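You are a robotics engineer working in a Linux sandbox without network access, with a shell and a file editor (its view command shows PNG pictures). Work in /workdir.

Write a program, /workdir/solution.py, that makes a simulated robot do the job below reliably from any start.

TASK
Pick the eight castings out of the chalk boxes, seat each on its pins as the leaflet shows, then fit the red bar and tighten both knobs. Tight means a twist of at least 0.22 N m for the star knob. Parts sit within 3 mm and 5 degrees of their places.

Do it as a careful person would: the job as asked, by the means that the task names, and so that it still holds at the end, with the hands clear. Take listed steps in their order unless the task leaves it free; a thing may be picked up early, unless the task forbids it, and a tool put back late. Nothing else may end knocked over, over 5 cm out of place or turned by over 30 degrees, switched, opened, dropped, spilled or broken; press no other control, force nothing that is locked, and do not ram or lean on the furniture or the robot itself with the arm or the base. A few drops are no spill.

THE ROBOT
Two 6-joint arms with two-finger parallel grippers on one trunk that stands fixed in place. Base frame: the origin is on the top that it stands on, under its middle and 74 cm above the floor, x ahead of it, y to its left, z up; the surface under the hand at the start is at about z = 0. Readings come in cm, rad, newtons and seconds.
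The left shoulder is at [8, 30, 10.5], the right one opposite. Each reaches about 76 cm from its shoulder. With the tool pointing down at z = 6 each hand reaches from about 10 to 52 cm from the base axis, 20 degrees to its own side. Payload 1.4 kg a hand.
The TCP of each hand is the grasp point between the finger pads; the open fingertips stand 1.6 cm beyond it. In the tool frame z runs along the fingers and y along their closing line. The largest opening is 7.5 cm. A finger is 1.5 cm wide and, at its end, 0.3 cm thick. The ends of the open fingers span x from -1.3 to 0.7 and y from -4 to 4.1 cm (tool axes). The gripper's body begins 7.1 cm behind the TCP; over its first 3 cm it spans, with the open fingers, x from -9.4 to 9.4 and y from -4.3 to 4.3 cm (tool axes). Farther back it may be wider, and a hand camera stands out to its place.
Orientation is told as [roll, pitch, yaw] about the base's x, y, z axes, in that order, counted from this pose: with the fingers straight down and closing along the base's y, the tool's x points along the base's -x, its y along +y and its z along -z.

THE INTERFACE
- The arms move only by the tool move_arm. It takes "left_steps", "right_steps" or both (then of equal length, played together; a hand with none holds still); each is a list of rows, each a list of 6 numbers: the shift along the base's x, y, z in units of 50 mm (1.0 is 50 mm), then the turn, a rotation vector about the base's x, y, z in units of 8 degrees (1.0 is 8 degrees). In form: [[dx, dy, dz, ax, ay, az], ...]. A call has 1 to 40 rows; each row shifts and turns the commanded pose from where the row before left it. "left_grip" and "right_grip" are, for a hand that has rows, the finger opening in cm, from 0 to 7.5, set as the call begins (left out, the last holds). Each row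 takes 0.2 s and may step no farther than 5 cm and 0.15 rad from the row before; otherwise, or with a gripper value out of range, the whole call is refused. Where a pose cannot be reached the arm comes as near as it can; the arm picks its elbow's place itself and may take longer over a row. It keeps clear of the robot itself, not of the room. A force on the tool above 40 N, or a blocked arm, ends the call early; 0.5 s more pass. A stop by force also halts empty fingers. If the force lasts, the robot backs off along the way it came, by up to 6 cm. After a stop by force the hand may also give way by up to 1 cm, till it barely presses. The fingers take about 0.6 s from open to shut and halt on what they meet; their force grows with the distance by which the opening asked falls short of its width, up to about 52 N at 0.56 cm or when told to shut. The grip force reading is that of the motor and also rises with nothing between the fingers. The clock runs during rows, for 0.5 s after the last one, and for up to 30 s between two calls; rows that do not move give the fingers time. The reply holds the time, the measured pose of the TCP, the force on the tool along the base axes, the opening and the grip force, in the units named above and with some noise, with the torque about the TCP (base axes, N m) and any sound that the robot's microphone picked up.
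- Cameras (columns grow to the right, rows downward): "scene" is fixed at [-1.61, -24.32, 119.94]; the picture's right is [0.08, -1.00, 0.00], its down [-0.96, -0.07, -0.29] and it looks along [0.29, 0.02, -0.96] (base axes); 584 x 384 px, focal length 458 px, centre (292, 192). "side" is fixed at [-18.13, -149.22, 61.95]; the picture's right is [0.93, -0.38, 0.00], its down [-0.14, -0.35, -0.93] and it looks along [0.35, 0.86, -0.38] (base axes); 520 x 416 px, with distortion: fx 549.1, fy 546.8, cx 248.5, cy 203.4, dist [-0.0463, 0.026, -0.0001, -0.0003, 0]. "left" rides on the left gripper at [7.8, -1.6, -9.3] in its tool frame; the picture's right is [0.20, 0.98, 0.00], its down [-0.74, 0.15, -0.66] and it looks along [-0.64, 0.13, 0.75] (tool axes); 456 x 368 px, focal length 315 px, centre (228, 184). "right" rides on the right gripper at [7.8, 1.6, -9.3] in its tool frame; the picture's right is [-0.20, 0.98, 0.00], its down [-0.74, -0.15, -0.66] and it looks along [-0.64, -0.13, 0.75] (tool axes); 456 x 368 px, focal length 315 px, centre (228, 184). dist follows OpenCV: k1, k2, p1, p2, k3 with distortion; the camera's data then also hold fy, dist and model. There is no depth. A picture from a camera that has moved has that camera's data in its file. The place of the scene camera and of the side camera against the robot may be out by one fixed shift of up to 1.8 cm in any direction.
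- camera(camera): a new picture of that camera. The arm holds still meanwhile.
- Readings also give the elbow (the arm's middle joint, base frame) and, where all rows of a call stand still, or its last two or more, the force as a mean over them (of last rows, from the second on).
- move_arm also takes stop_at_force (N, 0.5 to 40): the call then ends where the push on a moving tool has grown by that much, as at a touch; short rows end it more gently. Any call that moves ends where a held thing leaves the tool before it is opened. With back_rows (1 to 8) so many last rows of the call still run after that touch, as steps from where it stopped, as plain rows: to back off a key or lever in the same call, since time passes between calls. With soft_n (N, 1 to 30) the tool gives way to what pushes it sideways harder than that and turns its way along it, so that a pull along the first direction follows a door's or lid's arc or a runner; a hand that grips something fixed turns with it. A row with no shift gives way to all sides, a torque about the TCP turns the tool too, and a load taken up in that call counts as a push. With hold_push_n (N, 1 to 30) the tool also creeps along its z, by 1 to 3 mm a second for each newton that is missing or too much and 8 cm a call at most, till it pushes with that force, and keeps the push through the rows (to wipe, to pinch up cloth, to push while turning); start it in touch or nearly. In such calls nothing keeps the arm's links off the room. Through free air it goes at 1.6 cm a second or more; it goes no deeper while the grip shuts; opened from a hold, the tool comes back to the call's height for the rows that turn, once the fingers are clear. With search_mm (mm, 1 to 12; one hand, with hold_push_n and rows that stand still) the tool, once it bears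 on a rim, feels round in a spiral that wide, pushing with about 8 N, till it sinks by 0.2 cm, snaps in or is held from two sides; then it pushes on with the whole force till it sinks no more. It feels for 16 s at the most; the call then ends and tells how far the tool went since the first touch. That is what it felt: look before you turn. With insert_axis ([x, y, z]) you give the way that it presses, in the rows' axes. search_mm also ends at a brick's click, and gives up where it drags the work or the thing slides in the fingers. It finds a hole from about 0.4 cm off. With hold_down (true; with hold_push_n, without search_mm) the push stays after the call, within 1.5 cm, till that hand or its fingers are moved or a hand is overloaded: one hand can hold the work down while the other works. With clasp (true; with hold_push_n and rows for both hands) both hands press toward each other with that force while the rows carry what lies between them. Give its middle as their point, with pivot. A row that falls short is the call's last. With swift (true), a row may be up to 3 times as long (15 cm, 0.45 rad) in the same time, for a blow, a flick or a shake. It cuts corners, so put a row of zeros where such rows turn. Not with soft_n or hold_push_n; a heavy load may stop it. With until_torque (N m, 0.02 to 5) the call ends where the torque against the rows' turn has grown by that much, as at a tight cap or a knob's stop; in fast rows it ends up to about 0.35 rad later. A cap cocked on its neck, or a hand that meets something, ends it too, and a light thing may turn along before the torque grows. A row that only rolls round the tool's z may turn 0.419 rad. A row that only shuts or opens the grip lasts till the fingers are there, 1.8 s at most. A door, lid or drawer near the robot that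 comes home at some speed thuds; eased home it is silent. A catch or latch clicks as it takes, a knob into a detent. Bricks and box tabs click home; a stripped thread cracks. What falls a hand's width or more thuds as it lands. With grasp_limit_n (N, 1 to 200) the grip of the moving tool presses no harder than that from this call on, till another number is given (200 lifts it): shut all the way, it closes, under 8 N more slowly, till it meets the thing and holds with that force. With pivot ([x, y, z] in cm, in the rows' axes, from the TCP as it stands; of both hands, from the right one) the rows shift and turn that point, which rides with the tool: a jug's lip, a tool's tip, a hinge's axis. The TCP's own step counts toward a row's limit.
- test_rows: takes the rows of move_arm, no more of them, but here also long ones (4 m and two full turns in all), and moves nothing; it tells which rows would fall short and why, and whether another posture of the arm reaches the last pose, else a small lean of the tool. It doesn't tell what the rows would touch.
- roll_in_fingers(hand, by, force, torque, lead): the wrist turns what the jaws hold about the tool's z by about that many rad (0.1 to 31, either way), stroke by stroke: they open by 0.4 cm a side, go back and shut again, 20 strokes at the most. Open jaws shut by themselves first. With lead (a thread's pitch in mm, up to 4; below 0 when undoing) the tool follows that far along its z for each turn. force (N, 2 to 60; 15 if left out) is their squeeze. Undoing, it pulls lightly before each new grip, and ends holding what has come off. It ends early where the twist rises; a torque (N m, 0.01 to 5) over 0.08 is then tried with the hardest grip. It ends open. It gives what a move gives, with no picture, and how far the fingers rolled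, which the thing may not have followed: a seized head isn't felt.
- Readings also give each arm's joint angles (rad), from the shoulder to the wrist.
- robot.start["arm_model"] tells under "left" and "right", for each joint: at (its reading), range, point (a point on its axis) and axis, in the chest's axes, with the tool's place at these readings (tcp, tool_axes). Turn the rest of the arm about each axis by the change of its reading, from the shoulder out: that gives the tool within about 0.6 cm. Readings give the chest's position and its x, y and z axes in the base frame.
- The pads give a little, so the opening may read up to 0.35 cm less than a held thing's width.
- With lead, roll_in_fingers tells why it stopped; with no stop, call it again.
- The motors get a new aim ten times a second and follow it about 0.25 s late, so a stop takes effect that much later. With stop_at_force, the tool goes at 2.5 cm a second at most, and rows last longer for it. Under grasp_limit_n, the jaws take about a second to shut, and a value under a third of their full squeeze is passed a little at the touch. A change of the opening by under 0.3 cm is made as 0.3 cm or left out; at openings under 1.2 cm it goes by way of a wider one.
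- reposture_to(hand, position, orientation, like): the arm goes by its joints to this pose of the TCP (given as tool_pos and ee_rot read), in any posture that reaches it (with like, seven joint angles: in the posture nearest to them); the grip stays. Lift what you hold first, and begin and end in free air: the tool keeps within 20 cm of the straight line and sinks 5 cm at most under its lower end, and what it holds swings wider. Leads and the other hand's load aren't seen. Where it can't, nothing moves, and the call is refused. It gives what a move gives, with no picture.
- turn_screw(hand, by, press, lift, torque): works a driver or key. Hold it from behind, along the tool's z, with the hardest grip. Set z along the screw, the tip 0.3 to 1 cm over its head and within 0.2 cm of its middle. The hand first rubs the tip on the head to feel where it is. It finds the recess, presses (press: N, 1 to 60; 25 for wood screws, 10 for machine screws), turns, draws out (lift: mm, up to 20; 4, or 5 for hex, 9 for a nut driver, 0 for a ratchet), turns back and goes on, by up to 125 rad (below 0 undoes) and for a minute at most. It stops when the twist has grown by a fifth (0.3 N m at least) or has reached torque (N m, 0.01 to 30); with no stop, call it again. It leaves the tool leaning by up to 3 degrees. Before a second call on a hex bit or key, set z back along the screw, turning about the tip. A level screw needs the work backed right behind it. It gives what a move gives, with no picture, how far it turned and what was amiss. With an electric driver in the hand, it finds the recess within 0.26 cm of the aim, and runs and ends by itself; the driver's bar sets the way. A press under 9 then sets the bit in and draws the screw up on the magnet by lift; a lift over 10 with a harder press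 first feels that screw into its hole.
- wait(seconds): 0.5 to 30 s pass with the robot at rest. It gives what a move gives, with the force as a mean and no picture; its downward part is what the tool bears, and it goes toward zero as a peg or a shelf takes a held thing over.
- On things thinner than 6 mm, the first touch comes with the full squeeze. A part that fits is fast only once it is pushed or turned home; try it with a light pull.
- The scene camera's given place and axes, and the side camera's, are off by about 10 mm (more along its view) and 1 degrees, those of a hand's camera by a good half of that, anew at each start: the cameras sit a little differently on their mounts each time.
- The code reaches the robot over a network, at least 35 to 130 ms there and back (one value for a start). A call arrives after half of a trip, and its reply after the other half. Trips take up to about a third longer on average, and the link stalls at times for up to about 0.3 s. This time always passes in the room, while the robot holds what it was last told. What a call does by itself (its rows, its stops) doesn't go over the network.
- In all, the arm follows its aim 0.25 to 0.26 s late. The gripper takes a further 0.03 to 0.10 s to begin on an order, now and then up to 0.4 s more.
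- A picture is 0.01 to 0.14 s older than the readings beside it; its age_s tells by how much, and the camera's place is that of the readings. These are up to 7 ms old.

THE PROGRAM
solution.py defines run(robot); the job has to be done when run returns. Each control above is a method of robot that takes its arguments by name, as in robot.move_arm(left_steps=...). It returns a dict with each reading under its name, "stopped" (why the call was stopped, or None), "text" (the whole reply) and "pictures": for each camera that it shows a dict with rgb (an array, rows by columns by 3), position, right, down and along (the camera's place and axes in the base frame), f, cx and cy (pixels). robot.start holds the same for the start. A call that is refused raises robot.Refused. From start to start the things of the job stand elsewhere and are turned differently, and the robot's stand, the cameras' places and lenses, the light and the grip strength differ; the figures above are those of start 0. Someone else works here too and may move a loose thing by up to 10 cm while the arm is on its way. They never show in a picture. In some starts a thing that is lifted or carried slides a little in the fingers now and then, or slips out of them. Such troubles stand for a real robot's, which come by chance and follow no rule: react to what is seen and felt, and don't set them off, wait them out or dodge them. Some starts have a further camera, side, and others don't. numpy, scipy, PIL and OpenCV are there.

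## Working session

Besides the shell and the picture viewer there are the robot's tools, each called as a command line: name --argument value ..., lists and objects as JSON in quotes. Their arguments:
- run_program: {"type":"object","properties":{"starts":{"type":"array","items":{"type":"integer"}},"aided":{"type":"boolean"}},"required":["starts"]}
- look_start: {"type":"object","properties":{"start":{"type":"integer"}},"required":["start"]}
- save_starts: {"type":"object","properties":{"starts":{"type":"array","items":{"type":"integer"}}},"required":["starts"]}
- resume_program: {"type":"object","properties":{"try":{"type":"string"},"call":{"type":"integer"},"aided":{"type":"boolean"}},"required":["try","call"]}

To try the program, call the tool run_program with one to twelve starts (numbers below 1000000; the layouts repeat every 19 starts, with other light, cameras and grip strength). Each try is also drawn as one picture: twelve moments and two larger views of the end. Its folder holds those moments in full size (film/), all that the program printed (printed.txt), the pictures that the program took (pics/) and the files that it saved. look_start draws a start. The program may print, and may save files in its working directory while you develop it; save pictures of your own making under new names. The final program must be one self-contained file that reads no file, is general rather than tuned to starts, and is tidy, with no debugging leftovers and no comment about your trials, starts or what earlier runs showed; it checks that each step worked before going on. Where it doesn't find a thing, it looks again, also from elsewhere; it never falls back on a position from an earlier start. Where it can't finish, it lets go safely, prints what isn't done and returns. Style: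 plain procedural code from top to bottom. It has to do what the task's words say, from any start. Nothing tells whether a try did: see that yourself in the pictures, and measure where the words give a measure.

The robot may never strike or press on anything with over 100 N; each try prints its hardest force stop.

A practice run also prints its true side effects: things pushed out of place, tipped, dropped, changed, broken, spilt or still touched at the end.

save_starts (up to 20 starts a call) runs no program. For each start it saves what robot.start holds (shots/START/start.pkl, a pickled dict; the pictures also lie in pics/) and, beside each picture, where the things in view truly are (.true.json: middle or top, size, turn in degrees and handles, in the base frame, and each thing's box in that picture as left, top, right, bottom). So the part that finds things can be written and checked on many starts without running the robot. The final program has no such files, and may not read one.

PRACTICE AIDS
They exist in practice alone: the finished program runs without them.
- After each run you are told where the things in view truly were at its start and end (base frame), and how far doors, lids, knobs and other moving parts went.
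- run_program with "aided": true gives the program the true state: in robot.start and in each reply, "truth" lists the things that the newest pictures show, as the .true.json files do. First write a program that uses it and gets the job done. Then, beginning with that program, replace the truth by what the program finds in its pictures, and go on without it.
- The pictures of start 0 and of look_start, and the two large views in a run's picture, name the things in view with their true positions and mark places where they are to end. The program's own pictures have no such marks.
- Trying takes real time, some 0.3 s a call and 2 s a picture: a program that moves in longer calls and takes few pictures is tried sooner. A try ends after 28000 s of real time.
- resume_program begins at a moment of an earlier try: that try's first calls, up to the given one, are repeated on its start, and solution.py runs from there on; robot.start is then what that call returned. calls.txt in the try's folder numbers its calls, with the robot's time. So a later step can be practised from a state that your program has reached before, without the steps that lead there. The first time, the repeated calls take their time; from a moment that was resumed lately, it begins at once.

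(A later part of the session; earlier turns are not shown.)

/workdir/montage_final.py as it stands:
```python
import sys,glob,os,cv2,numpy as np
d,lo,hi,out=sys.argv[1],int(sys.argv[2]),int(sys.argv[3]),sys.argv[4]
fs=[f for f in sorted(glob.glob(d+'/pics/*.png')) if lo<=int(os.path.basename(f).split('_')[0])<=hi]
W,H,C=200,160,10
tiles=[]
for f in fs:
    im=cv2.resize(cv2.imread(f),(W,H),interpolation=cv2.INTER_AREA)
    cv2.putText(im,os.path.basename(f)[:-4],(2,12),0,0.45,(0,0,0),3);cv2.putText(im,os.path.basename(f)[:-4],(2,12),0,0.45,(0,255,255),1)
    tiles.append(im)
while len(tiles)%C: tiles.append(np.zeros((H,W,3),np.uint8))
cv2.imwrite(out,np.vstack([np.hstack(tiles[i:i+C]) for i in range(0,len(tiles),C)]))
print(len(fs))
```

run_program --starts '[326,327,328,329,330,331,332,333,334,335,336,337]' --aided false

```text
start 326: the program ran to its end; ended at 1338 s after 594 calls; force stops 0; side effects: none; picture: runs/038_start326/film.png
truly, at the start (base frame, cm): left-hand steering arm middle [57.3, -21.1, 1.0], turned -175.0 degrees; right-hand hub carrier middle [9.7, 11.4, 1.0], turned -149.0 degrees; drop link middle [47.5, 49.7, 1.0], turned 154.0 degrees; right-hand caliper bracket middle [17.5, -13.2, 1.0], turned -105.0 degrees; left-hand caliper bracket middle [32.6, 39.1, 1.0], turned -64.0 degrees; wishbone middle [46.8, -28.8, 1.0], turned 161.0 degrees; right-hand steering arm middle [22.9, 60.3, 1.0], turned 21.0 degrees; left-hand hub carrier middle [35.5, -15.5, 1.0], turned 138.0 degrees; keeper bar middle [48.9, 16.1, 1.2], turned -85.0 degrees; star knob middle [37.4, 54.6, 1.4], turned 3.0 degrees; star knob middle [47.1, -7.4, 1.4], turned 49.0 degrees; pin jig leaflet middle [64.6, 12.6, 13.3], turned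 -92.0 degrees; tape measure middle [68.5, -46.0, 3.3], turned -60.0 degrees
truly, at the end (base frame, cm): left-hand steering arm middle [37.7, 20.8, 2.8], turned -91.0 degrees; right-hand hub carrier middle [37.6, 13.6, 2.8], turned -90.0 degrees; drop link middle [37.7, 6.4, 2.8], turned -89.0 degrees; right-hand caliper bracket middle [37.7, -0.8, 2.8], turned -90.0 degrees; left-hand caliper bracket middle [26.3, 20.8, 2.8], turned 90.0 degrees; wishbone middle [26.7, 13.6, 2.8], turned 90.0 degrees; right-hand steering arm middle [26.4, 6.4, 2.8], turned 90.0 degrees; left-hand hub carrier middle [26.4, -0.8, 2.8], turned 90.0 degrees; keeper bar middle [31.9, 9.9, 5.0], turned -90.0 degrees; star knob middle [32.0, 25.8, 6.0], turned 14.0 degrees; star knob middle [32.0, -5.8, 6.0], turned 76.0 degrees
Done: castings seated, bar fitted, both knobs tight.

start 327: the program ran to its end; ended at 1156 s after 497 calls; force stops 0; side effects: none; picture: runs/038_start327/film.png
truly, at the start (base frame, cm): left-hand steering arm middle [27.4, -43.0, 1.0], turned 166.0 degrees; right-hand hub carrier middle [14.3, 14.9, 1.0], turned 26.0 degrees; drop link middle [32.4, 48.3, 1.0], turned 177.0 degrees; right-hand caliper bracket middle [37.7, -28.9, 1.0], turned 68.0 degrees; left-hand caliper bracket middle [37.6, 18.7, 1.0], turned -46.0 degrees; wishbone middle [38.0, -38.6, 1.0], turned 96.0 degrees; right-hand steering arm middle [21.5, 42.4, 1.0], turned 131.0 degrees; left-hand hub carrier middle [14.6, -47.1, 1.0], turned -141.0 degrees; keeper bar middle [49.4, -3.3, 1.2], turned -91.0 degrees; star knob middle [40.1, 38.6, 1.4], turned 107.0 degrees; star knob middle [52.4, -30.3, 1.4], turned -66.0 degrees; calculator middle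 [66.5, 51.0, 1.0], turned -102.0 degrees; pin jig leaflet middle [64.7, -0.4, 13.3], turned -91.0 degrees; tape measure middle [68.5, -61.0, 3.3], turned -60.0 degrees
truly, at the end (base frame, cm): left-hand steering arm middle [37.7, 5.8, 2.8], turned -90.0 degrees; right-hand hub carrier middle [37.6, -1.4, 2.8], turned -90.0 degrees; drop link middle [37.7, -8.6, 2.8], turned -90.0 degrees; right-hand caliper bracket middle [37.7, -15.8, 2.8], turned -90.0 degrees; left-hand caliper bracket middle [26.3, 5.8, 2.8], turned 90.0 degrees; wishbone middle [26.7, -1.4, 2.8], turned 90.0 degrees; right-hand steering arm middle [26.3, -8.6, 2.8], turned 90.0 degrees; left-hand hub carrier middle [26.4, -15.8, 2.8], turned 90.0 degrees; keeper bar middle [31.9, -5.0, 5.0], turned -90.0 degrees; star knob middle [32.0, 10.8, 6.0], turned 60.0 degrees; star knob middle [32.0, -20.8, 6.0], turned 166.0 degrees
Done: castings seated, bar fitted, both knobs tight.

start 328: the program ran to its end; ended at 1506 s after 662 calls; force stops 0; side effects: none; picture: runs/038_start328/film.png
truly, at the start (base frame, cm): left-hand steering arm middle [23.6, -12.0, 1.0], turned -86.0 degrees; right-hand hub carrier middle [32.5, 43.0, 1.0], turned -84.0 degrees; drop link middle [21.6, 66.5, 1.0], turned 27.0 degrees; right-hand caliper bracket middle [24.6, -3.5, 1.0], turned -85.0 degrees; left-hand caliper bracket middle [38.8, 51.1, 1.0], turned 94.0 degrees; wishbone middle [59.5, -7.3, 1.0], turned 107.0 degrees; right-hand steering arm middle [21.3, 53.5, 1.0], turned 28.0 degrees; left-hand hub carrier middle [22.3, -31.5, 1.0], turned 134.0 degrees; keeper bar middle [42.4, 12.4, 1.2], turned -90.0 degrees; star knob middle [12.5, 40.2, 1.4], turned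 -178.0 degrees; star knob middle [38.0, -19.4, 1.4], turned -25.0 degrees; tape measure middle [63.5, -36.0, 3.3], turned -60.0 degrees
truly, at the end (base frame, cm): left-hand steering arm middle [32.7, 30.8, 2.8], turned -89.0 degrees; right-hand hub carrier middle [32.6, 23.6, 2.8], turned -90.0 degrees; drop link middle [32.7, 16.5, 2.8], turned -90.0 degrees; right-hand caliper bracket middle [32.7, 9.2, 2.8], turned -90.0 degrees; left-hand caliper bracket middle [21.3, 30.8, 2.8], turned 90.0 degrees; wishbone middle [21.6, 23.6, 2.8], turned 90.0 degrees; right-hand steering arm middle [21.4, 16.4, 2.8], turned 90.0 degrees; left-hand hub carrier middle [21.4, 9.2, 2.8], turned 90.0 degrees; keeper bar middle [27.0, 20.1, 5.0], turned -90.0 degrees; star knob middle [27.0, 35.8, 6.0], turned 163.0 degrees; star knob middle [27.0, 4.2, 6.0], turned 29.0 degrees
Done: castings seated, bar fitted, both knobs tight.

start 329: the program ran to its end; ended at 1228 s after 533 calls; force stops 0; side effects: none; picture: runs/038_start329/film.png
truly, at the start (base frame, cm): left-hand steering arm middle [41.5, -34.0, 1.0], turned 105.0 degrees; right-hand hub carrier middle [45.0, 28.2, 1.0], turned 87.0 degrees; drop link middle [9.8, 7.5, 1.0], turned -21.0 degrees; right-hand caliper bracket middle [25.3, -45.7, 1.0], turned -169.0 degrees; left-hand caliper bracket middle [32.0, 20.2, 1.0], turned 31.0 degrees; wishbone middle [22.8, -34.6, 1.0], turned -96.0 degrees; right-hand steering arm middle [23.6, 31.8, 1.0], turned 110.0 degrees; left-hand hub carrier middle [5.3, -45.7, 1.0], turned 46.0 degrees; keeper bar middle [45.6, -4.8, 1.2], turned -84.0 degrees; star knob middle [22.1, 12.6, 1.4], turned -172.0 degrees; star knob middle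 [44.0, -45.3, 1.4], turned -82.0 degrees; pin jig leaflet middle [60.9, -10.0, 13.3], turned -90.0 degrees; calculator middle [61.5, 46.0, 1.0], turned -102.0 degrees; tape measure middle [63.5, -66.0, 3.3], turned -60.0 degrees
truly, at the end (base frame, cm): left-hand steering arm middle [32.7, 0.8, 2.8], turned -90.0 degrees; right-hand hub carrier middle [32.6, -6.4, 2.8], turned -90.0 degrees; drop link middle [32.7, -13.6, 2.8], turned -90.0 degrees; right-hand caliper bracket middle [32.7, -20.8, 2.8], turned -90.0 degrees; left-hand caliper bracket middle [21.2, 0.8, 2.8], turned 90.0 degrees; wishbone middle [21.7, -6.4, 2.8], turned 90.0 degrees; right-hand steering arm middle [21.3, -13.7, 2.8], turned 90.0 degrees; left-hand hub carrier middle [21.4, -20.8, 2.8], turned 90.0 degrees; keeper bar middle [27.0, -9.9, 5.0], turned -90.0 degrees; star knob middle [27.0, 5.8, 6.0], turned 88.0 degrees; star knob middle [27.0, -25.8, 6.0], turned -15.0 degrees
Done: castings seated, bar fitted, both knobs tight.

start 330: the program ran to its end; ended at 1286 s after 540 calls; force stops 0; side effects: none; picture: runs/038_start330/film.png
truly, at the start (base frame, cm): left-hand steering arm middle [41.1, -43.8, 1.0], turned 86.0 degrees; right-hand hub carrier middle [14.1, 14.7, 1.0], turned 118.0 degrees; drop link middle [29.8, 32.1, 1.0], turned -53.0 degrees; right-hand caliper bracket middle [23.6, -15.0, 1.0], turned 78.0 degrees; left-hand caliper bracket middle [45.0, 30.5, 1.0], turned 106.0 degrees; wishbone middle [21.7, -35.4, 1.0], turned 70.0 degrees; right-hand steering arm middle [20.7, 48.6, 1.0], turned -165.0 degrees; left-hand hub carrier middle [53.2, -26.6, 1.0], turned 3.0 degrees; keeper bar middle [47.7, 1.4, 1.2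], turned -89.0 degrees; star knob middle [48.5, 38.9, 1.4], turned 92.0 degrees; star knob middle [41.2, -21.0, 1.4], turned 118.0 degrees; pin jig leaflet middle [66.4, 11.3, 13.3], turned -92.0 degrees; tape measure middle [68.5, -51.0, 3.3], turned -60.0 degrees; calculator middle [66.5, 61.0, 1.0], turned -102.0 degrees
truly, at the end (base frame, cm): left-hand steering arm middle [37.7, 15.8, 2.8], turned -90.0 degrees; right-hand hub carrier middle [37.6, 8.6, 2.8], turned -90.0 degrees; drop link middle [37.7, 1.4, 2.8], turned -90.0 degrees; right-hand caliper bracket middle [37.7, -5.8, 2.8], turned -90.0 degrees; left-hand caliper bracket middle [26.3, 15.8, 2.8], turned 90.0 degrees; wishbone middle [26.7, 8.6, 2.8], turned 90.0 degrees; right-hand steering arm middle [26.4, 1.4, 2.8], turned 90.0 degrees; left-hand hub carrier middle [26.4, -5.8, 2.8], turned 90.0 degrees; keeper bar middle [31.9, 4.9, 5.0], turned -90.0 degrees; star knob middle [32.0, 20.8, 6.0], turned 134.0 degrees; star knob middle [32.0, -10.8, 6.0], turned 179.0 degrees
Done: castings seated, bar fitted, both knobs tight.

start 331: the program ran to its end; ended at 1192 s after 536 calls; force stops 0; side effects: none; picture: runs/038_start331/film.png
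truly, at the start (base frame, cm): left-hand steering arm middle [42.6, -52.4, 1.0], turned -41.0 degrees; right-hand hub carrier middle [54.2, 23.4, 1.0], turned -24.0 degrees; drop link middle [41.9, 26.9, 1.0], turned 6.0 degrees; right-hand caliper bracket middle [14.1, -42.1, 1.0], turned 91.0 degrees; left-hand caliper bracket middle [13.9, 0.5, 1.0], turned -40.0 degrees; wishbone middle [60.4, -48.9, 1.0], turned -59.0 degrees; right-hand steering arm middle [24.2, 28.9, 1.0], turned -146.0 degrees; left-hand hub carrier middle [28.4, -49.0, 1.0], turned 50.0 degrees; keeper bar middle [49.8, -6.3, 1.2], turned 95.0 degrees; star knob middle [22.6, 10.3, 1.4], turned 77.0 degrees; star knob middle [41.6, -36.3, 1.4], turned 104.0 degrees; calculator middle [66.5, 41.0, 1.0], turned -102.0 degrees
truly, at the end (base frame, cm): left-hand steering arm middle [37.7, -4.2, 2.8], turned -90.0 degrees; right-hand hub carrier middle [37.6, -11.4, 2.8], turned -90.0 degrees; drop link middle [37.7, -18.6, 2.8], turned -89.0 degrees; right-hand caliper bracket middle [37.7, -25.8, 2.8], turned -90.0 degrees; left-hand caliper bracket middle [26.3, -4.3, 2.8], turned 90.0 degrees; wishbone middle [26.7, -11.4, 2.8], turned 90.0 degrees; right-hand steering arm middle [26.3, -18.6, 2.8], turned 90.0 degrees; left-hand hub carrier middle [26.4, -25.8, 2.8], turned 90.0 degrees; keeper bar middle [32.0, -15.0, 5.0], turned 90.0 degrees; star knob middle [32.0, 0.8, 6.0], turned 106.0 degrees; star knob middle [32.0, -30.8, 6.0], turned 151.0 degrees
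Done: castings seated, bar fitted, both knobs tight.

start 332: the program ran to its end; ended at 1166 s after 493 calls; force stops 0; side effects: none; picture: runs/038_start332/film.png
truly, at the start (base frame, cm): left-hand steering arm middle [33.6, -20.0, 1.0], turned -173.0 degrees; right-hand hub carrier middle [9.9, 51.3, 1.0], turned -91.0 degrees; drop link middle [47.4, 64.7, 1.0], turned -96.0 degrees; right-hand caliper bracket middle [15.0, -1.9, 1.0], turned 137.0 degrees; left-hand caliper bracket middle [37.3, 55.5, 1.0], turned -62.0 degrees; wishbone middle [44.9, -4.0, 1.0], turned 43.0 degrees; right-hand steering arm middle [14.7, 64.8, 1.0], turned 63.0 degrees; left-hand hub carrier middle [18.9, -26.9, 1.0], turned -127.0 degrees; keeper bar middle [50.4, 27.2, 1.2], turned -90.0 degrees; star knob middle [60.9, 50.9, 1.4], turned -176.0 degrees; star knob middle [29.1, -9.4, 1.4], turned -42.0 degrees; tape measure middle [68.5, -31.0, 3.3], turned -60.0 degrees
truly, at the end (base frame, cm): left-hand steering arm middle [37.7, 35.8, 2.8], turned -90.0 degrees; right-hand hub carrier middle [37.6, 28.5, 2.8], turned -90.0 degrees; drop link middle [37.7, 21.4, 2.8], turned -90.0 degrees; right-hand caliper bracket middle [37.7, 14.2, 2.8], turned -90.0 degrees; left-hand caliper bracket middle [26.3, 35.8, 2.8], turned 90.0 degrees; wishbone middle [26.7, 28.6, 2.8], turned 90.0 degrees; right-hand steering arm middle [26.4, 21.4, 2.8], turned 90.0 degrees; left-hand hub carrier middle [26.4, 14.2, 2.8], turned 90.0 degrees; keeper bar middle [32.0, 25.0, 5.0], turned -90.0 degrees; star knob middle [32.0, 40.8, 6.0], turned 164.0 degrees; star knob middle [32.0, 9.2, 6.0], turned 17.0 degrees
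Done: castings seated, bar fitted, both knobs tight.

start 333: the program ran to its end; ended at 1377 s after 628 calls; force stops 0; side effects: none; picture: runs/038_start333/film.png
truly, at the start (base frame, cm): left-hand steering arm middle [46.4, -68.1, 1.0], turned 18.0 degrees; right-hand hub carrier middle [28.6, 11.3, 1.0], turned -111.0 degrees; drop link middle [16.4, 2.1, 1.0], turned 173.0 degrees; right-hand caliper bracket middle [11.0, -47.9, 1.0], turned 141.0 degrees; left-hand caliper bracket middle [27.2, -2.0, 1.0], turned 145.0 degrees; wishbone middle [30.0, -55.9, 1.0], turned -117.0 degrees; right-hand steering arm middle [38.6, 25.4, 1.0], turned -177.0 degrees; left-hand hub carrier middle [16.7, -67.1, 1.0], turned 99.0 degrees; keeper bar middle [49.8, -35.8, 1.2], turned -91.0 degrees; star knob middle [50.0, -3.4, 1.4], turned -148.0 degrees; star knob middle [24.9, -46.4, 1.4], turned -97.0 degrees; calculator middle [66.5, 31.0, 1.0], turned -102.0 degrees
truly, at the end (base frame, cm): left-hand steering arm middle [37.6, -14.2, 2.8], turned -90.0 degrees; right-hand hub carrier middle [37.6, -21.4, 2.8], turned -90.0 degrees; drop link middle [37.7, -28.6, 2.8], turned -90.0 degrees; right-hand caliper bracket middle [37.7, -35.9, 2.8], turned -90.0 degrees; left-hand caliper bracket middle [26.3, -14.2, 2.8], turned 90.0 degrees; wishbone middle [26.7, -21.4, 2.8], turned 90.0 degrees; right-hand steering arm middle [26.4, -28.6, 2.8], turned 90.0 degrees; left-hand hub carrier middle [26.4, -35.8, 2.8], turned 90.0 degrees; keeper bar middle [32.0, -25.0, 5.0], turned 90.0 degrees; star knob middle [32.0, -9.2, 6.0], turned -166.0 degrees; star knob middle [32.0, -40.8, 6.0], turned -165.0 degrees
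Done: castings seated, bar fitted, both knobs tight.

start 334: the program ran to its end; ended at 1285 s after 672 calls; force stops 0; side effects: none; picture: runs/038_start334/film.png
truly, at the start (base frame, cm): left-hand steering arm middle [42.6, -30.1, 1.0], turned -19.0 degrees; right-hand hub carrier middle [23.5, 45.2, 1.0], turned -14.0 degrees; drop link middle [15.0, 59.6, 1.0], turned 142.0 degrees; right-hand caliper bracket middle [8.6, -13.8, 1.0], turned 58.0 degrees; left-hand caliper bracket middle [48.9, 47.8, 1.0], turned -40.0 degrees; wishbone middle [28.5, -14.2, 1.0], turned -159.0 degrees; right-hand steering arm middle [2.5, 49.2, 1.0], turned 121.0 degrees; left-hand hub carrier middle [24.4, -35.7, 1.0], turned -52.0 degrees; keeper bar middle [45.2, 15.9, 1.2], turned -97.0 degrees; star knob middle [35.3, 51.6, 1.4], turned 114.0 degrees; star knob middle [53.9, -16.4, 1.4], turned -138.0 degrees; pin jig leaflet middle [61.4, 17.1, 13.3], turned -90.0 degrees; tape measure middle [63.5, -41.0, 3.3], turned -60.0 degrees
truly, at the end (base frame, cm): left-hand steering arm middle [32.7, 25.8, 2.8], turned -90.0 degrees; right-hand hub carrier middle [32.6, 18.6, 2.8], turned -90.0 degrees; drop link middle [32.7, 11.4, 2.8], turned -90.0 degrees; right-hand caliper bracket middle [32.7, 4.2, 2.8], turned -90.0 degrees; left-hand caliper bracket middle [21.3, 25.8, 2.8], turned 90.0 degrees; wishbone middle [21.7, 18.6, 2.8], turned 90.0 degrees; right-hand steering arm middle [21.4, 11.4, 2.8], turned 90.0 degrees; left-hand hub carrier middle [21.4, 4.2, 2.8], turned 90.0 degrees; keeper bar middle [27.0, 15.1, 5.0], turned -90.0 degrees; star knob middle [27.0, 30.8, 6.0], turned 90.0 degrees; star knob middle [27.0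, -0.8, 6.0], turned -164.0 degrees
Done: castings seated, bar fitted, both knobs tight.

start 335: the program ran to its end; ended at 1158 s after 510 calls; force stops 0; side effects: none; picture: runs/038_start335/film.png
truly, at the start (base frame, cm): left-hand steering arm middle [49.6, -16.2, 1.0], turned -56.0 degrees; right-hand hub carrier middle [17.0, 43.7, 1.0], turned -55.0 degrees; drop link middle [23.9, 62.8, 1.0], turned -92.0 degrees; right-hand caliper bracket middle [12.6, 9.0, 1.0], turned 172.0 degrees; left-hand caliper bracket middle [40.8, 54.3, 1.0], turned -38.0 degrees; wishbone middle [50.0, -1.5, 1.0], turned 175.0 degrees; right-hand steering arm middle [6.1, 59.7, 1.0], turned -163.0 degrees; left-hand hub carrier middle [16.3, -19.7, 1.0], turned -141.0 degrees; keeper bar middle [49.4, 24.0, 1.2], turned -99.0 degrees; star knob middle [55.4, 55.4, 1.4], turned 172.0 degrees; star knob middle [25.1, -3.6, 1.4], turned 104.0 degrees; tape measure middle [68.5, -31.0, 3.3], turned -60.0 degrees
truly, at the end (base frame, cm): left-hand steering arm middle [37.7, 35.8, 2.8], turned -90.0 degrees; right-hand hub carrier middle [37.6, 28.6, 2.8], turned -90.0 degrees; drop link middle [37.7, 21.4, 2.8], turned -89.0 degrees; right-hand caliper bracket middle [37.7, 14.2, 2.8], turned -90.0 degrees; left-hand caliper bracket middle [26.3, 35.8, 2.8], turned 90.0 degrees; wishbone middle [26.7, 28.6, 2.8], turned 90.0 degrees; right-hand steering arm middle [26.4, 21.4, 2.8], turned 90.0 degrees; left-hand hub carrier middle [26.4, 14.2, 2.8], turned 90.0 degrees; keeper bar middle [32.0, 25.0, 5.0], turned 90.0 degrees; star knob middle [32.0, 40.8, 6.0], turned 118.0 degrees; star knob middle [32.0, 9.2, 6.0], turned -10.0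 degrees
Done: castings seated, bar fitted, both knobs tight.

start 336: the program ran to its end; ended at 1177 s after 510 calls; force stops 0; side effects: none; picture: runs/038_start336/film.png
truly, at the start (base frame, cm): left-hand steering arm middle [46.0, -26.4, 1.0], turned 28.0 degrees; right-hand hub carrier middle [18.9, 40.3, 1.0], turned 177.0 degrees; drop link middle [31.4, 65.1, 1.0], turned 108.0 degrees; right-hand caliper bracket middle [35.3, -8.7, 1.0], turned 2.0 degrees; left-hand caliper bracket middle [47.8, 40.9, 1.0], turned 49.0 degrees; wishbone middle [15.2, -15.8, 1.0], turned -138.0 degrees; right-hand steering arm middle [10.8, 53.9, 1.0], turned 62.0 degrees; left-hand hub carrier middle [27.2, -33.7, 1.0], turned -24.0 degrees; keeper bar middle [48.3, 14.8, 1.2], turned -91.0 degrees; star knob middle [29.1, 39.9, 1.4], turned -80.0 degrees; star knob middle [27.9, -23.5, 1.4], turned 90.0 degrees; pin jig leaflet middle [63.8, 11.5, 13.3], turned -85.0 degrees; tape measure middle [68.5, -41.0, 3.3], turned -60.0 degrees
truly, at the end (base frame, cm): left-hand steering arm middle [37.7, 25.8, 2.8], turned -90.0 degrees; right-hand hub carrier middle [37.6, 18.6, 2.8], turned -90.0 degrees; drop link middle [37.7, 11.4, 2.8], turned -90.0 degrees; right-hand caliper bracket middle [37.7, 4.2, 2.8], turned -90.0 degrees; left-hand caliper bracket middle [26.3, 25.8, 2.8], turned 90.0 degrees; wishbone middle [26.6, 18.6, 2.8], turned 90.0 degrees; right-hand steering arm middle [26.4, 11.4, 2.8], turned 90.0 degrees; left-hand hub carrier middle [26.4, 4.2, 2.8], turned 90.0 degrees; keeper bar middle [32.0, 15.0, 5.0], turned -90.0 degrees; star knob middle [32.0, 30.8, 6.0], turned -89.0 degrees; star knob middle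 [32.0, -0.8, 6.0], turned 75.0 degrees
Done: castings seated, bar fitted, both knobs tight.

start 337: the program ran to its end; ended at 1212 s after 533 calls; force stops 0; side effects: none; picture: runs/038_start337/film.png
truly, at the start (base frame, cm): left-hand steering arm middle [39.2, -69.1, 1.0], turned 42.0 degrees; right-hand hub carrier middle [27.4, -4.8, 1.0], turned -85.0 degrees; drop link middle [41.2, 15.8, 1.0], turned -170.0 degrees; right-hand caliper bracket middle [16.2, -36.1, 1.0], turned 6.0 degrees; left-hand caliper bracket middle [11.4, -6.3, 1.0], turned -24.0 degrees; wishbone middle [44.2, -52.9, 1.0], turned -63.0 degrees; right-hand steering arm middle [19.8, 8.1, 1.0], turned -54.0 degrees; left-hand hub carrier middle [24.1, -60.8, 1.0], turned 83.0 degrees; keeper bar middle [49.4, -25.9, 1.2], turned -98.0 degrees; star knob middle [42.3, -0.5, 1.4], turned -8.0 degrees; star knob middle [27.5, -47.8, 1.4], turned 127.0 degrees; calculator middle [66.5, 31.0, 1.0], turned -102.0 degrees
truly, at the end (base frame, cm): left-hand steering arm middle [37.7, -14.2, 2.8], turned -90.0 degrees; right-hand hub carrier middle [37.6, -21.4, 2.8], turned -90.0 degrees; drop link middle [37.7, -28.6, 2.8], turned -90.0 degrees; right-hand caliper bracket middle [37.7, -35.8, 2.8], turned -90.0 degrees; left-hand caliper bracket middle [26.3, -14.2, 2.8], turned 90.0 degrees; wishbone middle [26.7, -21.4, 2.8], turned 90.0 degrees; right-hand steering arm middle [26.4, -28.6, 2.8], turned 90.0 degrees; left-hand hub carrier middle [26.4, -35.8, 2.8], turned 90.0 degrees; keeper bar middle [32.0, -25.1, 5.0], turned -90.0 degrees; star knob middle [32.0, -9.2, 6.0], turned 73.0 degrees; star knob middle [32.0, -40.8, 6.0], turned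 122.0 degrees
Done: castings seated, bar fitted, both knobs tight.
```

```bash
cd /workdir && for d in runs/038_*; do echo "$d $(ls $d/pics/*.png | wc -l) pics; scenes $(ls $d/pics/*scene*.png | xargs -n1 basename | cut -d_ -f1 | tr '\n' ' ') $(cmp -s $d/solution.py solution.py && echo same)"; done; sed -i 's/W,H,C=200,160,10/W,H,C=142,114,14/; s/(2,12),0,0.45/(2,10),0,0.36/g' montage_final.py; for s in 326 327 328 329 330 331 332 333 334 335 336 337; do python3 montage_final.py runs/038_start$s 30 9999 /tmp/m$s.png >/dev/null; done
```

```text
runs/038_start326 134 pics; scenes 000 008 043 121 201 277 285 526 530  same
runs/038_start327 105 pics; scenes 000 008 103 155  same
runs/038_start328 159 pics; scenes 000 007 119 149 258 300 345 497 500  same
runs/038_start329 122 pics; scenes 000 008 041 123 231 275 321 322 325  same
runs/038_start330 113 pics; scenes 000 008 041 157 230 231 234 237 251  same
runs/038_start331 115 pics; scenes 000 007 090 138 222 269  same
runs/038_start332 106 pics; scenes 000 007 161 265 342  same
runs/038_start333 140 pics; scenes 000 007 035 117 252 297 323 471  same
runs/038_start334 117 pics; scenes 000 008 038 112 166 306 335 380 611  same
runs/038_start335 113 pics; scenes 000 007 036 157 249 336  same
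runs/038_start336 106 pics; scenes 000 008 038 113 215  same
runs/038_start337 118 pics; scenes 000 007 035 084 146 193 237  same
```

View /tmp/m328.png

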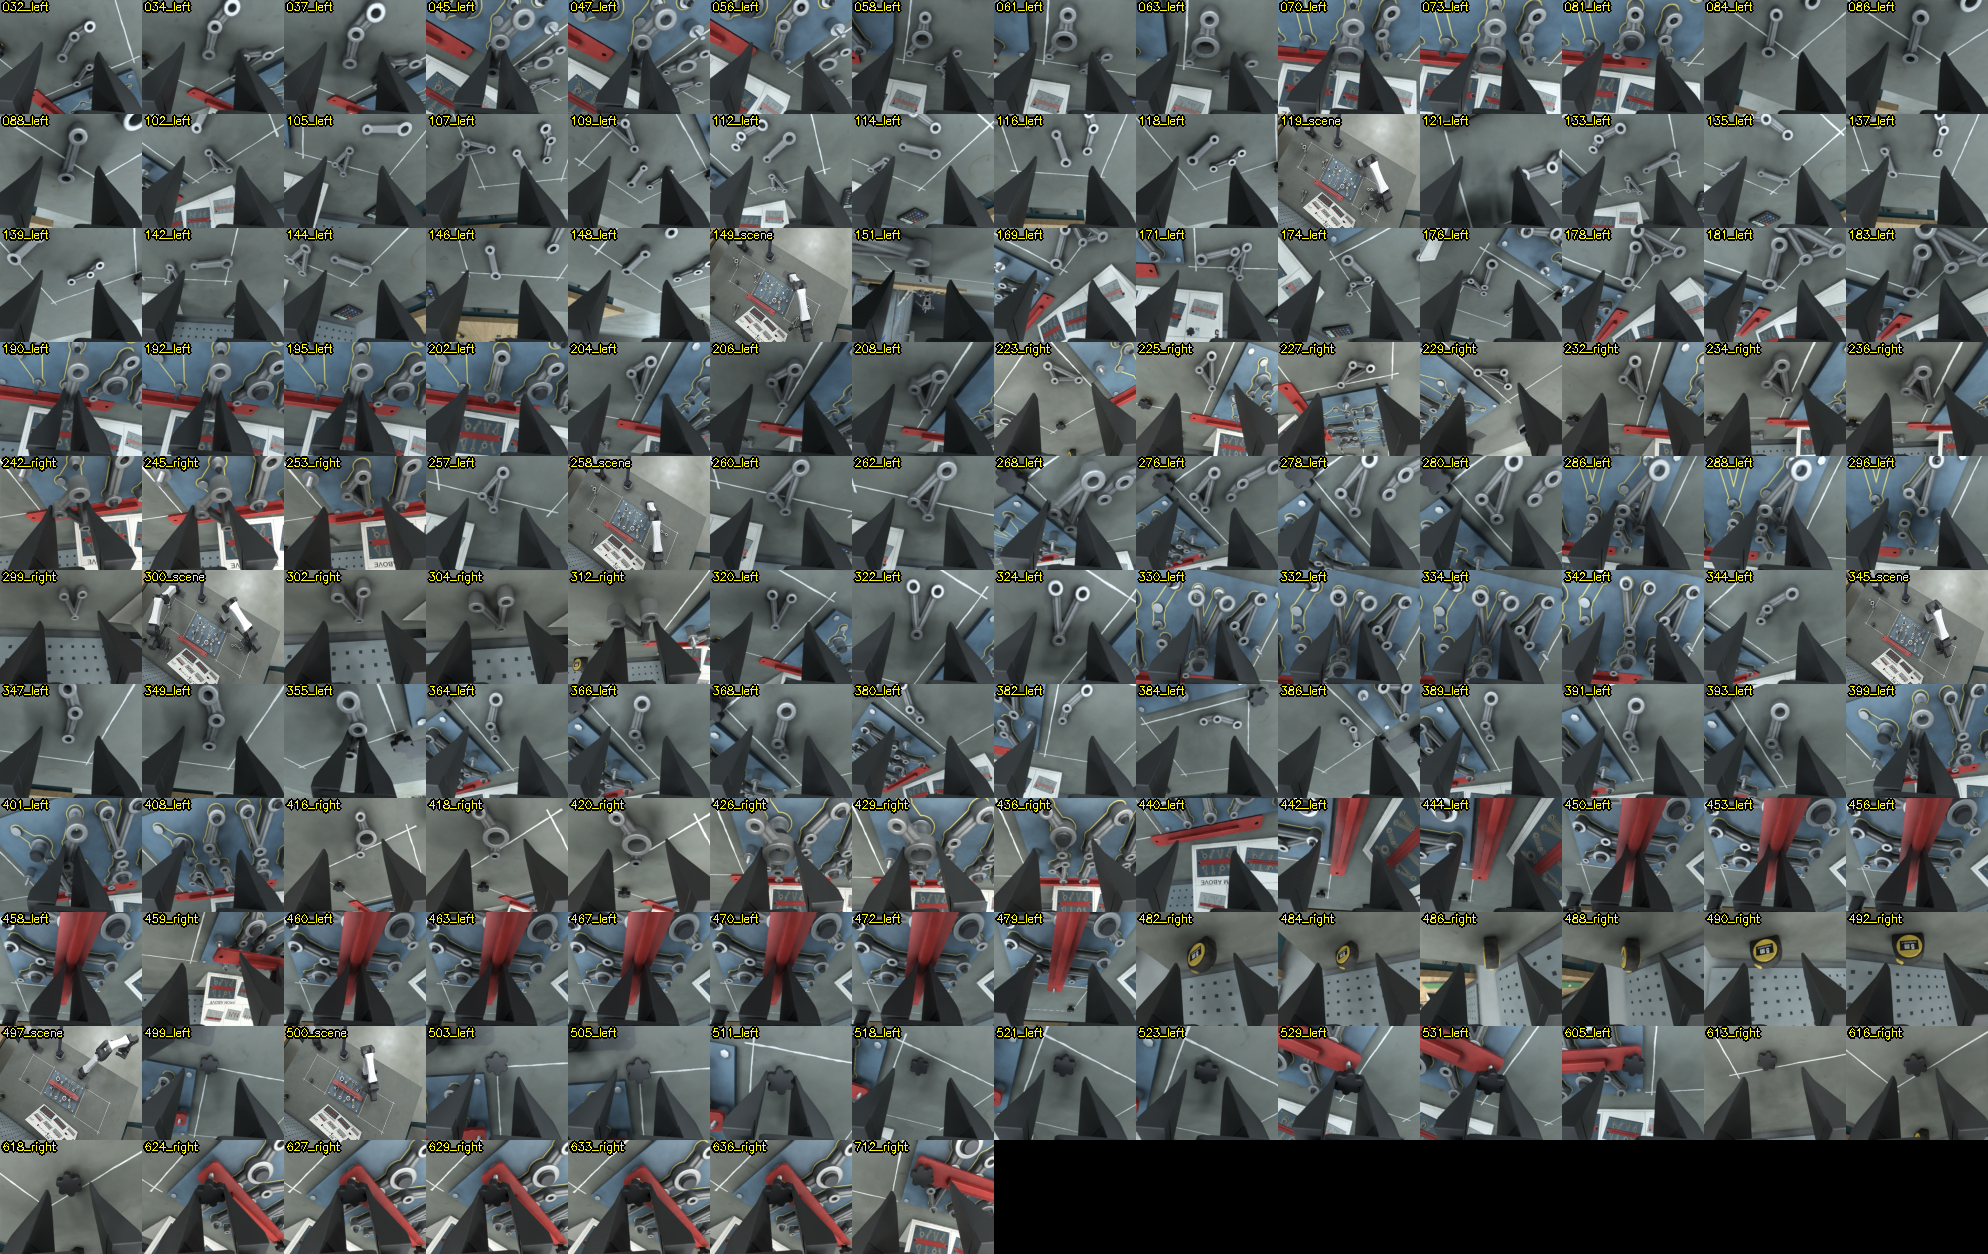

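View /tmp/m333.png

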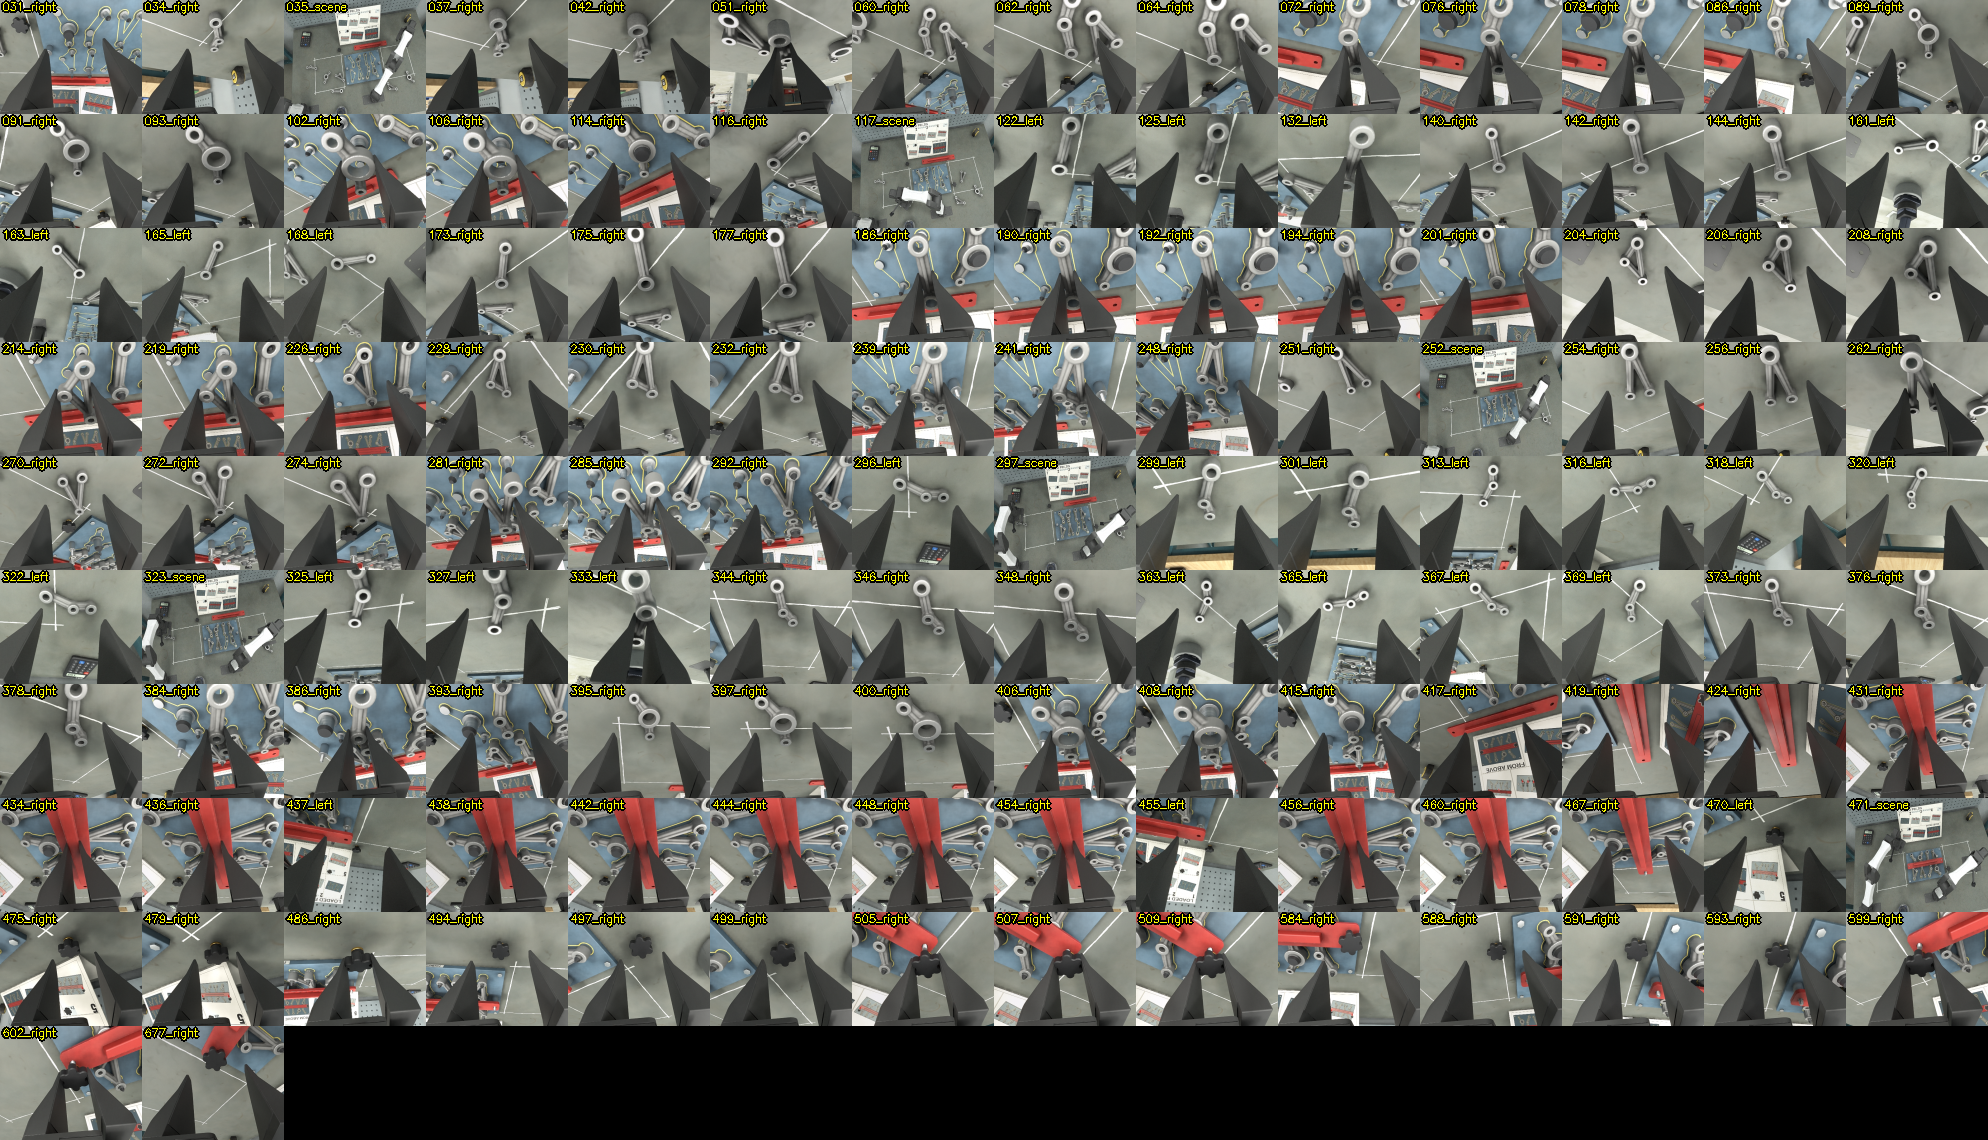

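View /tmp/m334.png

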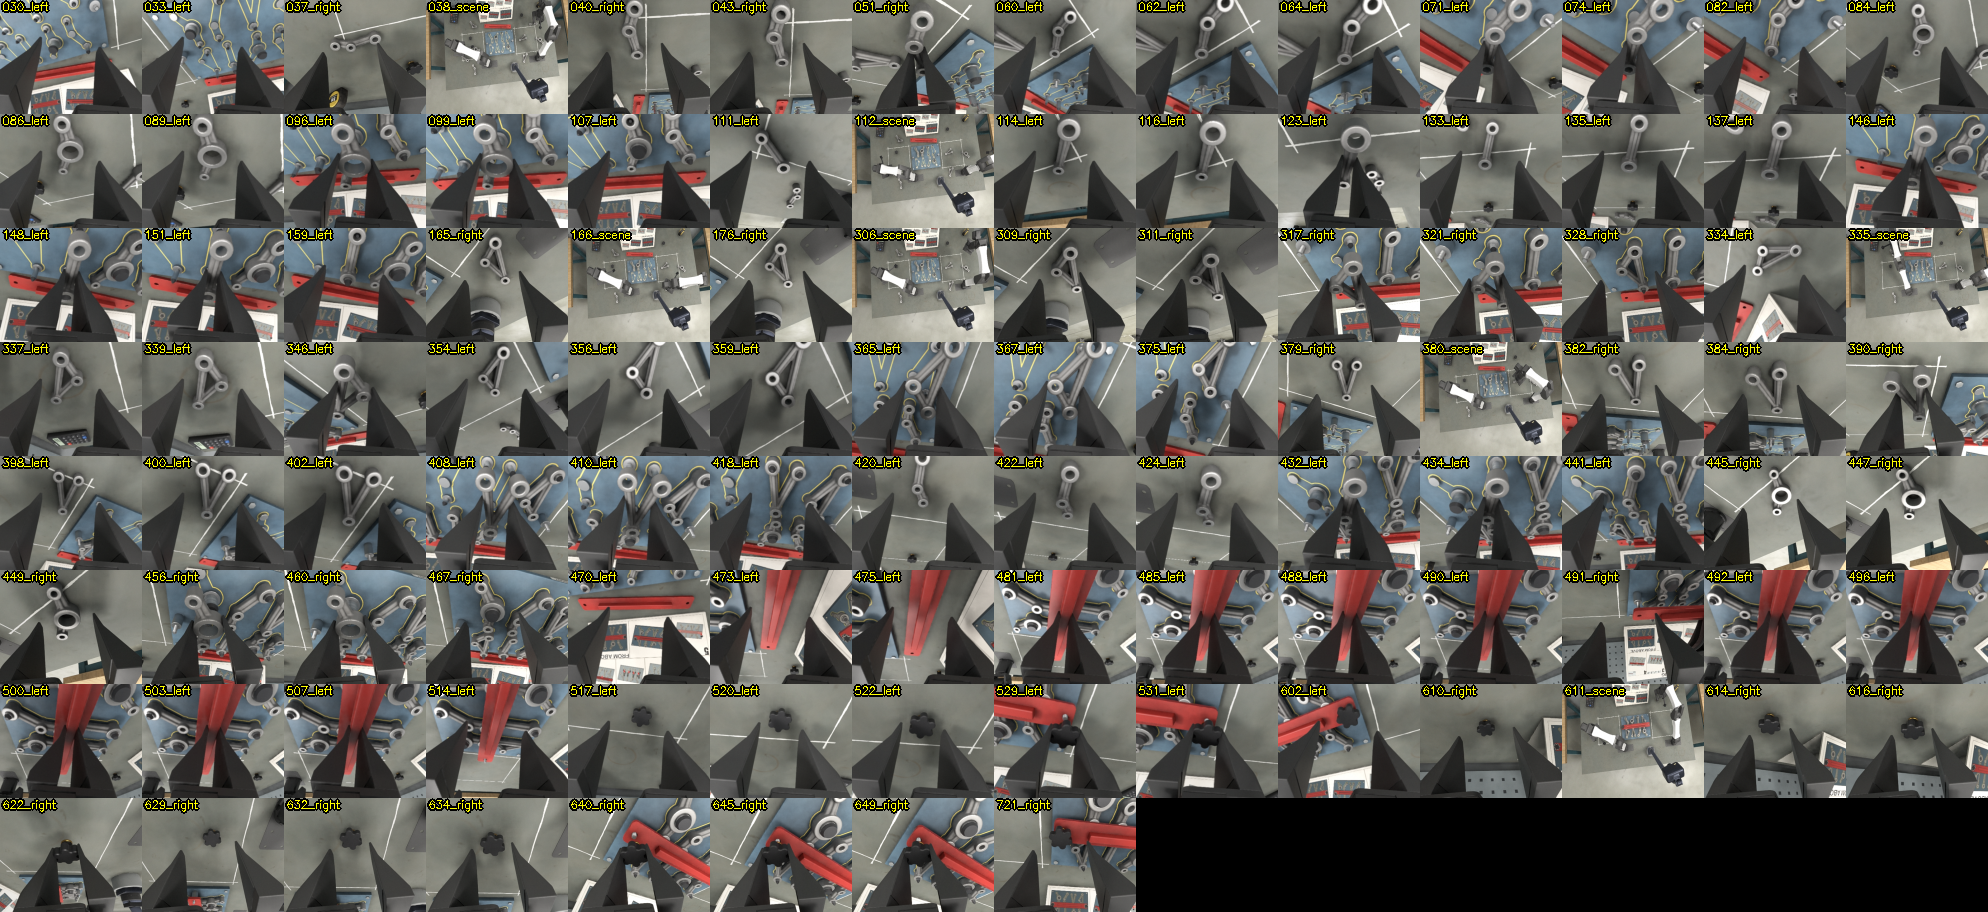

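View /tmp/m326.png

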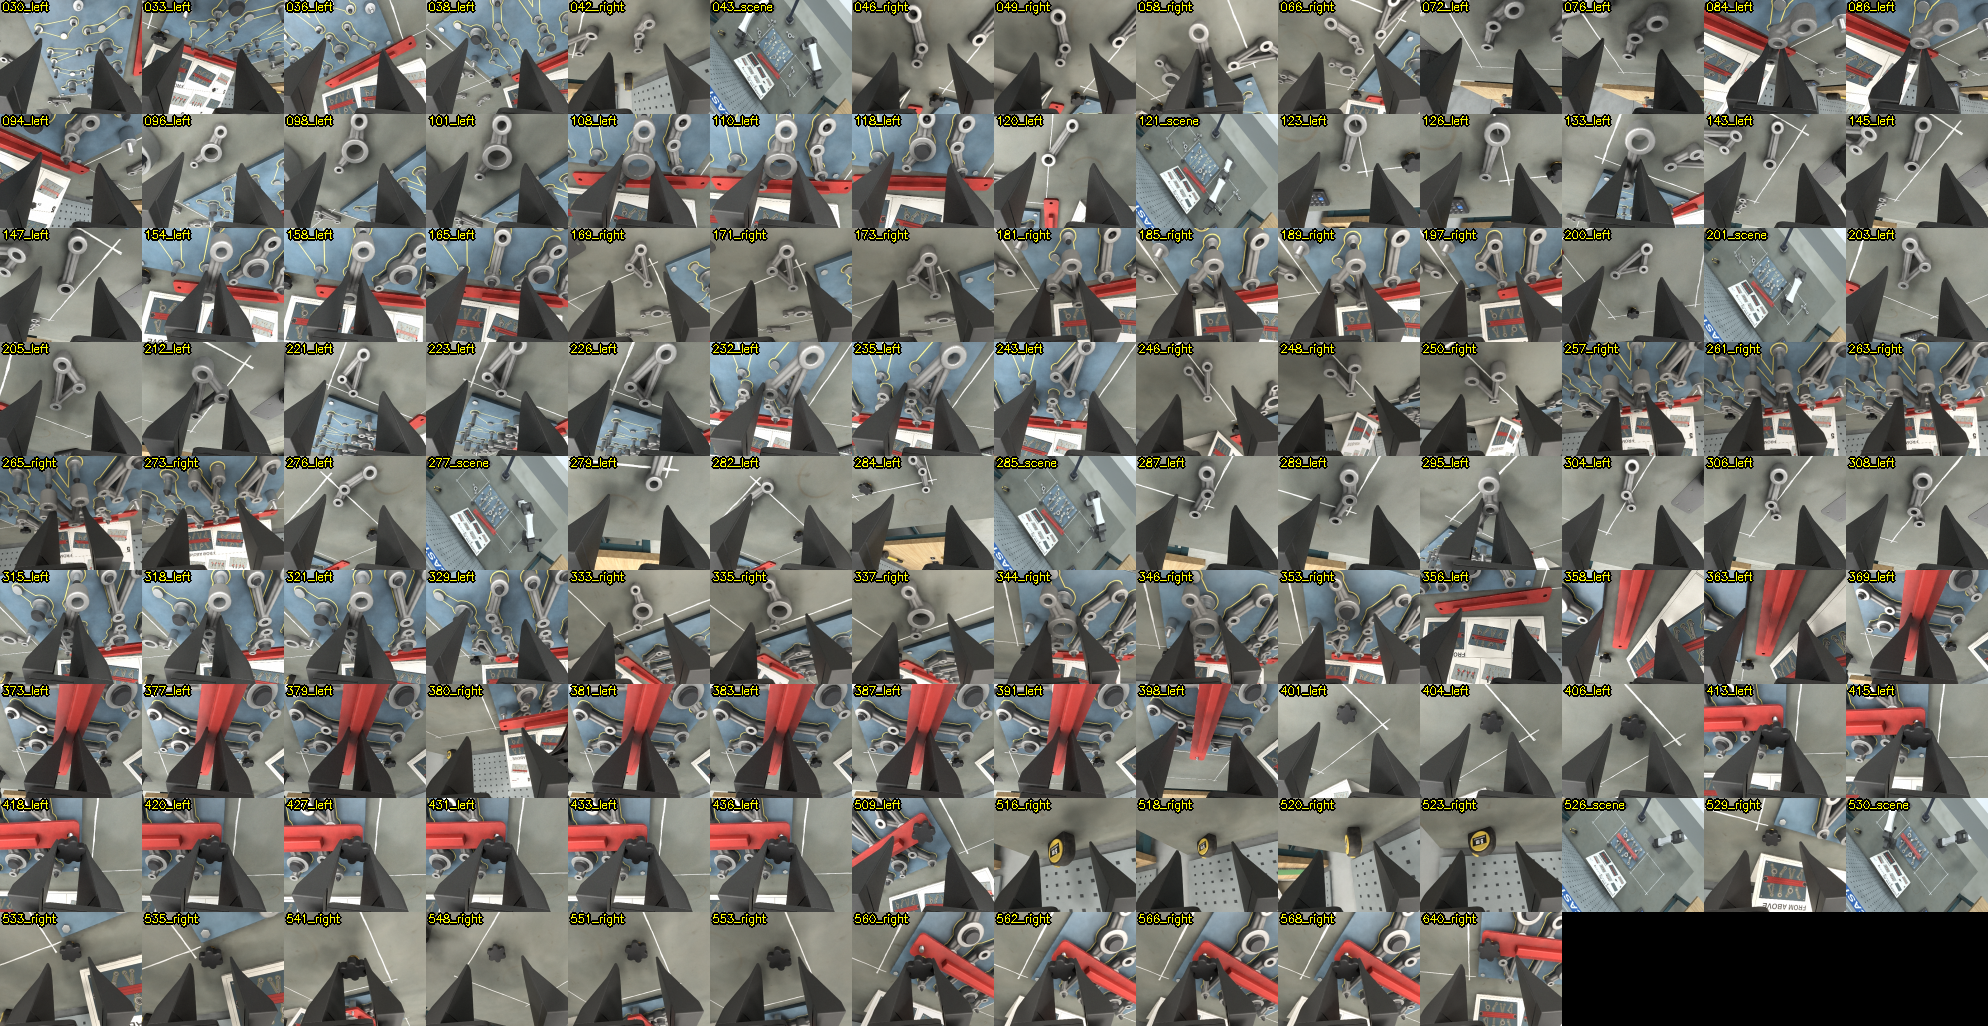

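```bash
cd /workdir && python3 - <<'E'
import cv2,numpy as np
for a,b in ((327,329),(330,331),(332,335),(336,337)):
    x,y=(cv2.imread('/tmp/m%d.png'%s) for s in (a,b))
    cv2.imwrite('/tmp/p%d.png'%a,np.vstack([x,np.full((12,x.shape[1],3),(0,0,255),np.uint8),y]))
E
cmp solution.py sol_v38.py && echo final-is-tested-file; python3 -c "import ast;ast.parse(open('/workdir/solution.py').read())"; grep -nE "pickle|\bopen\(|truth" solution.py | grep -v into_the_open
```

```text
final-is-tested-file
```

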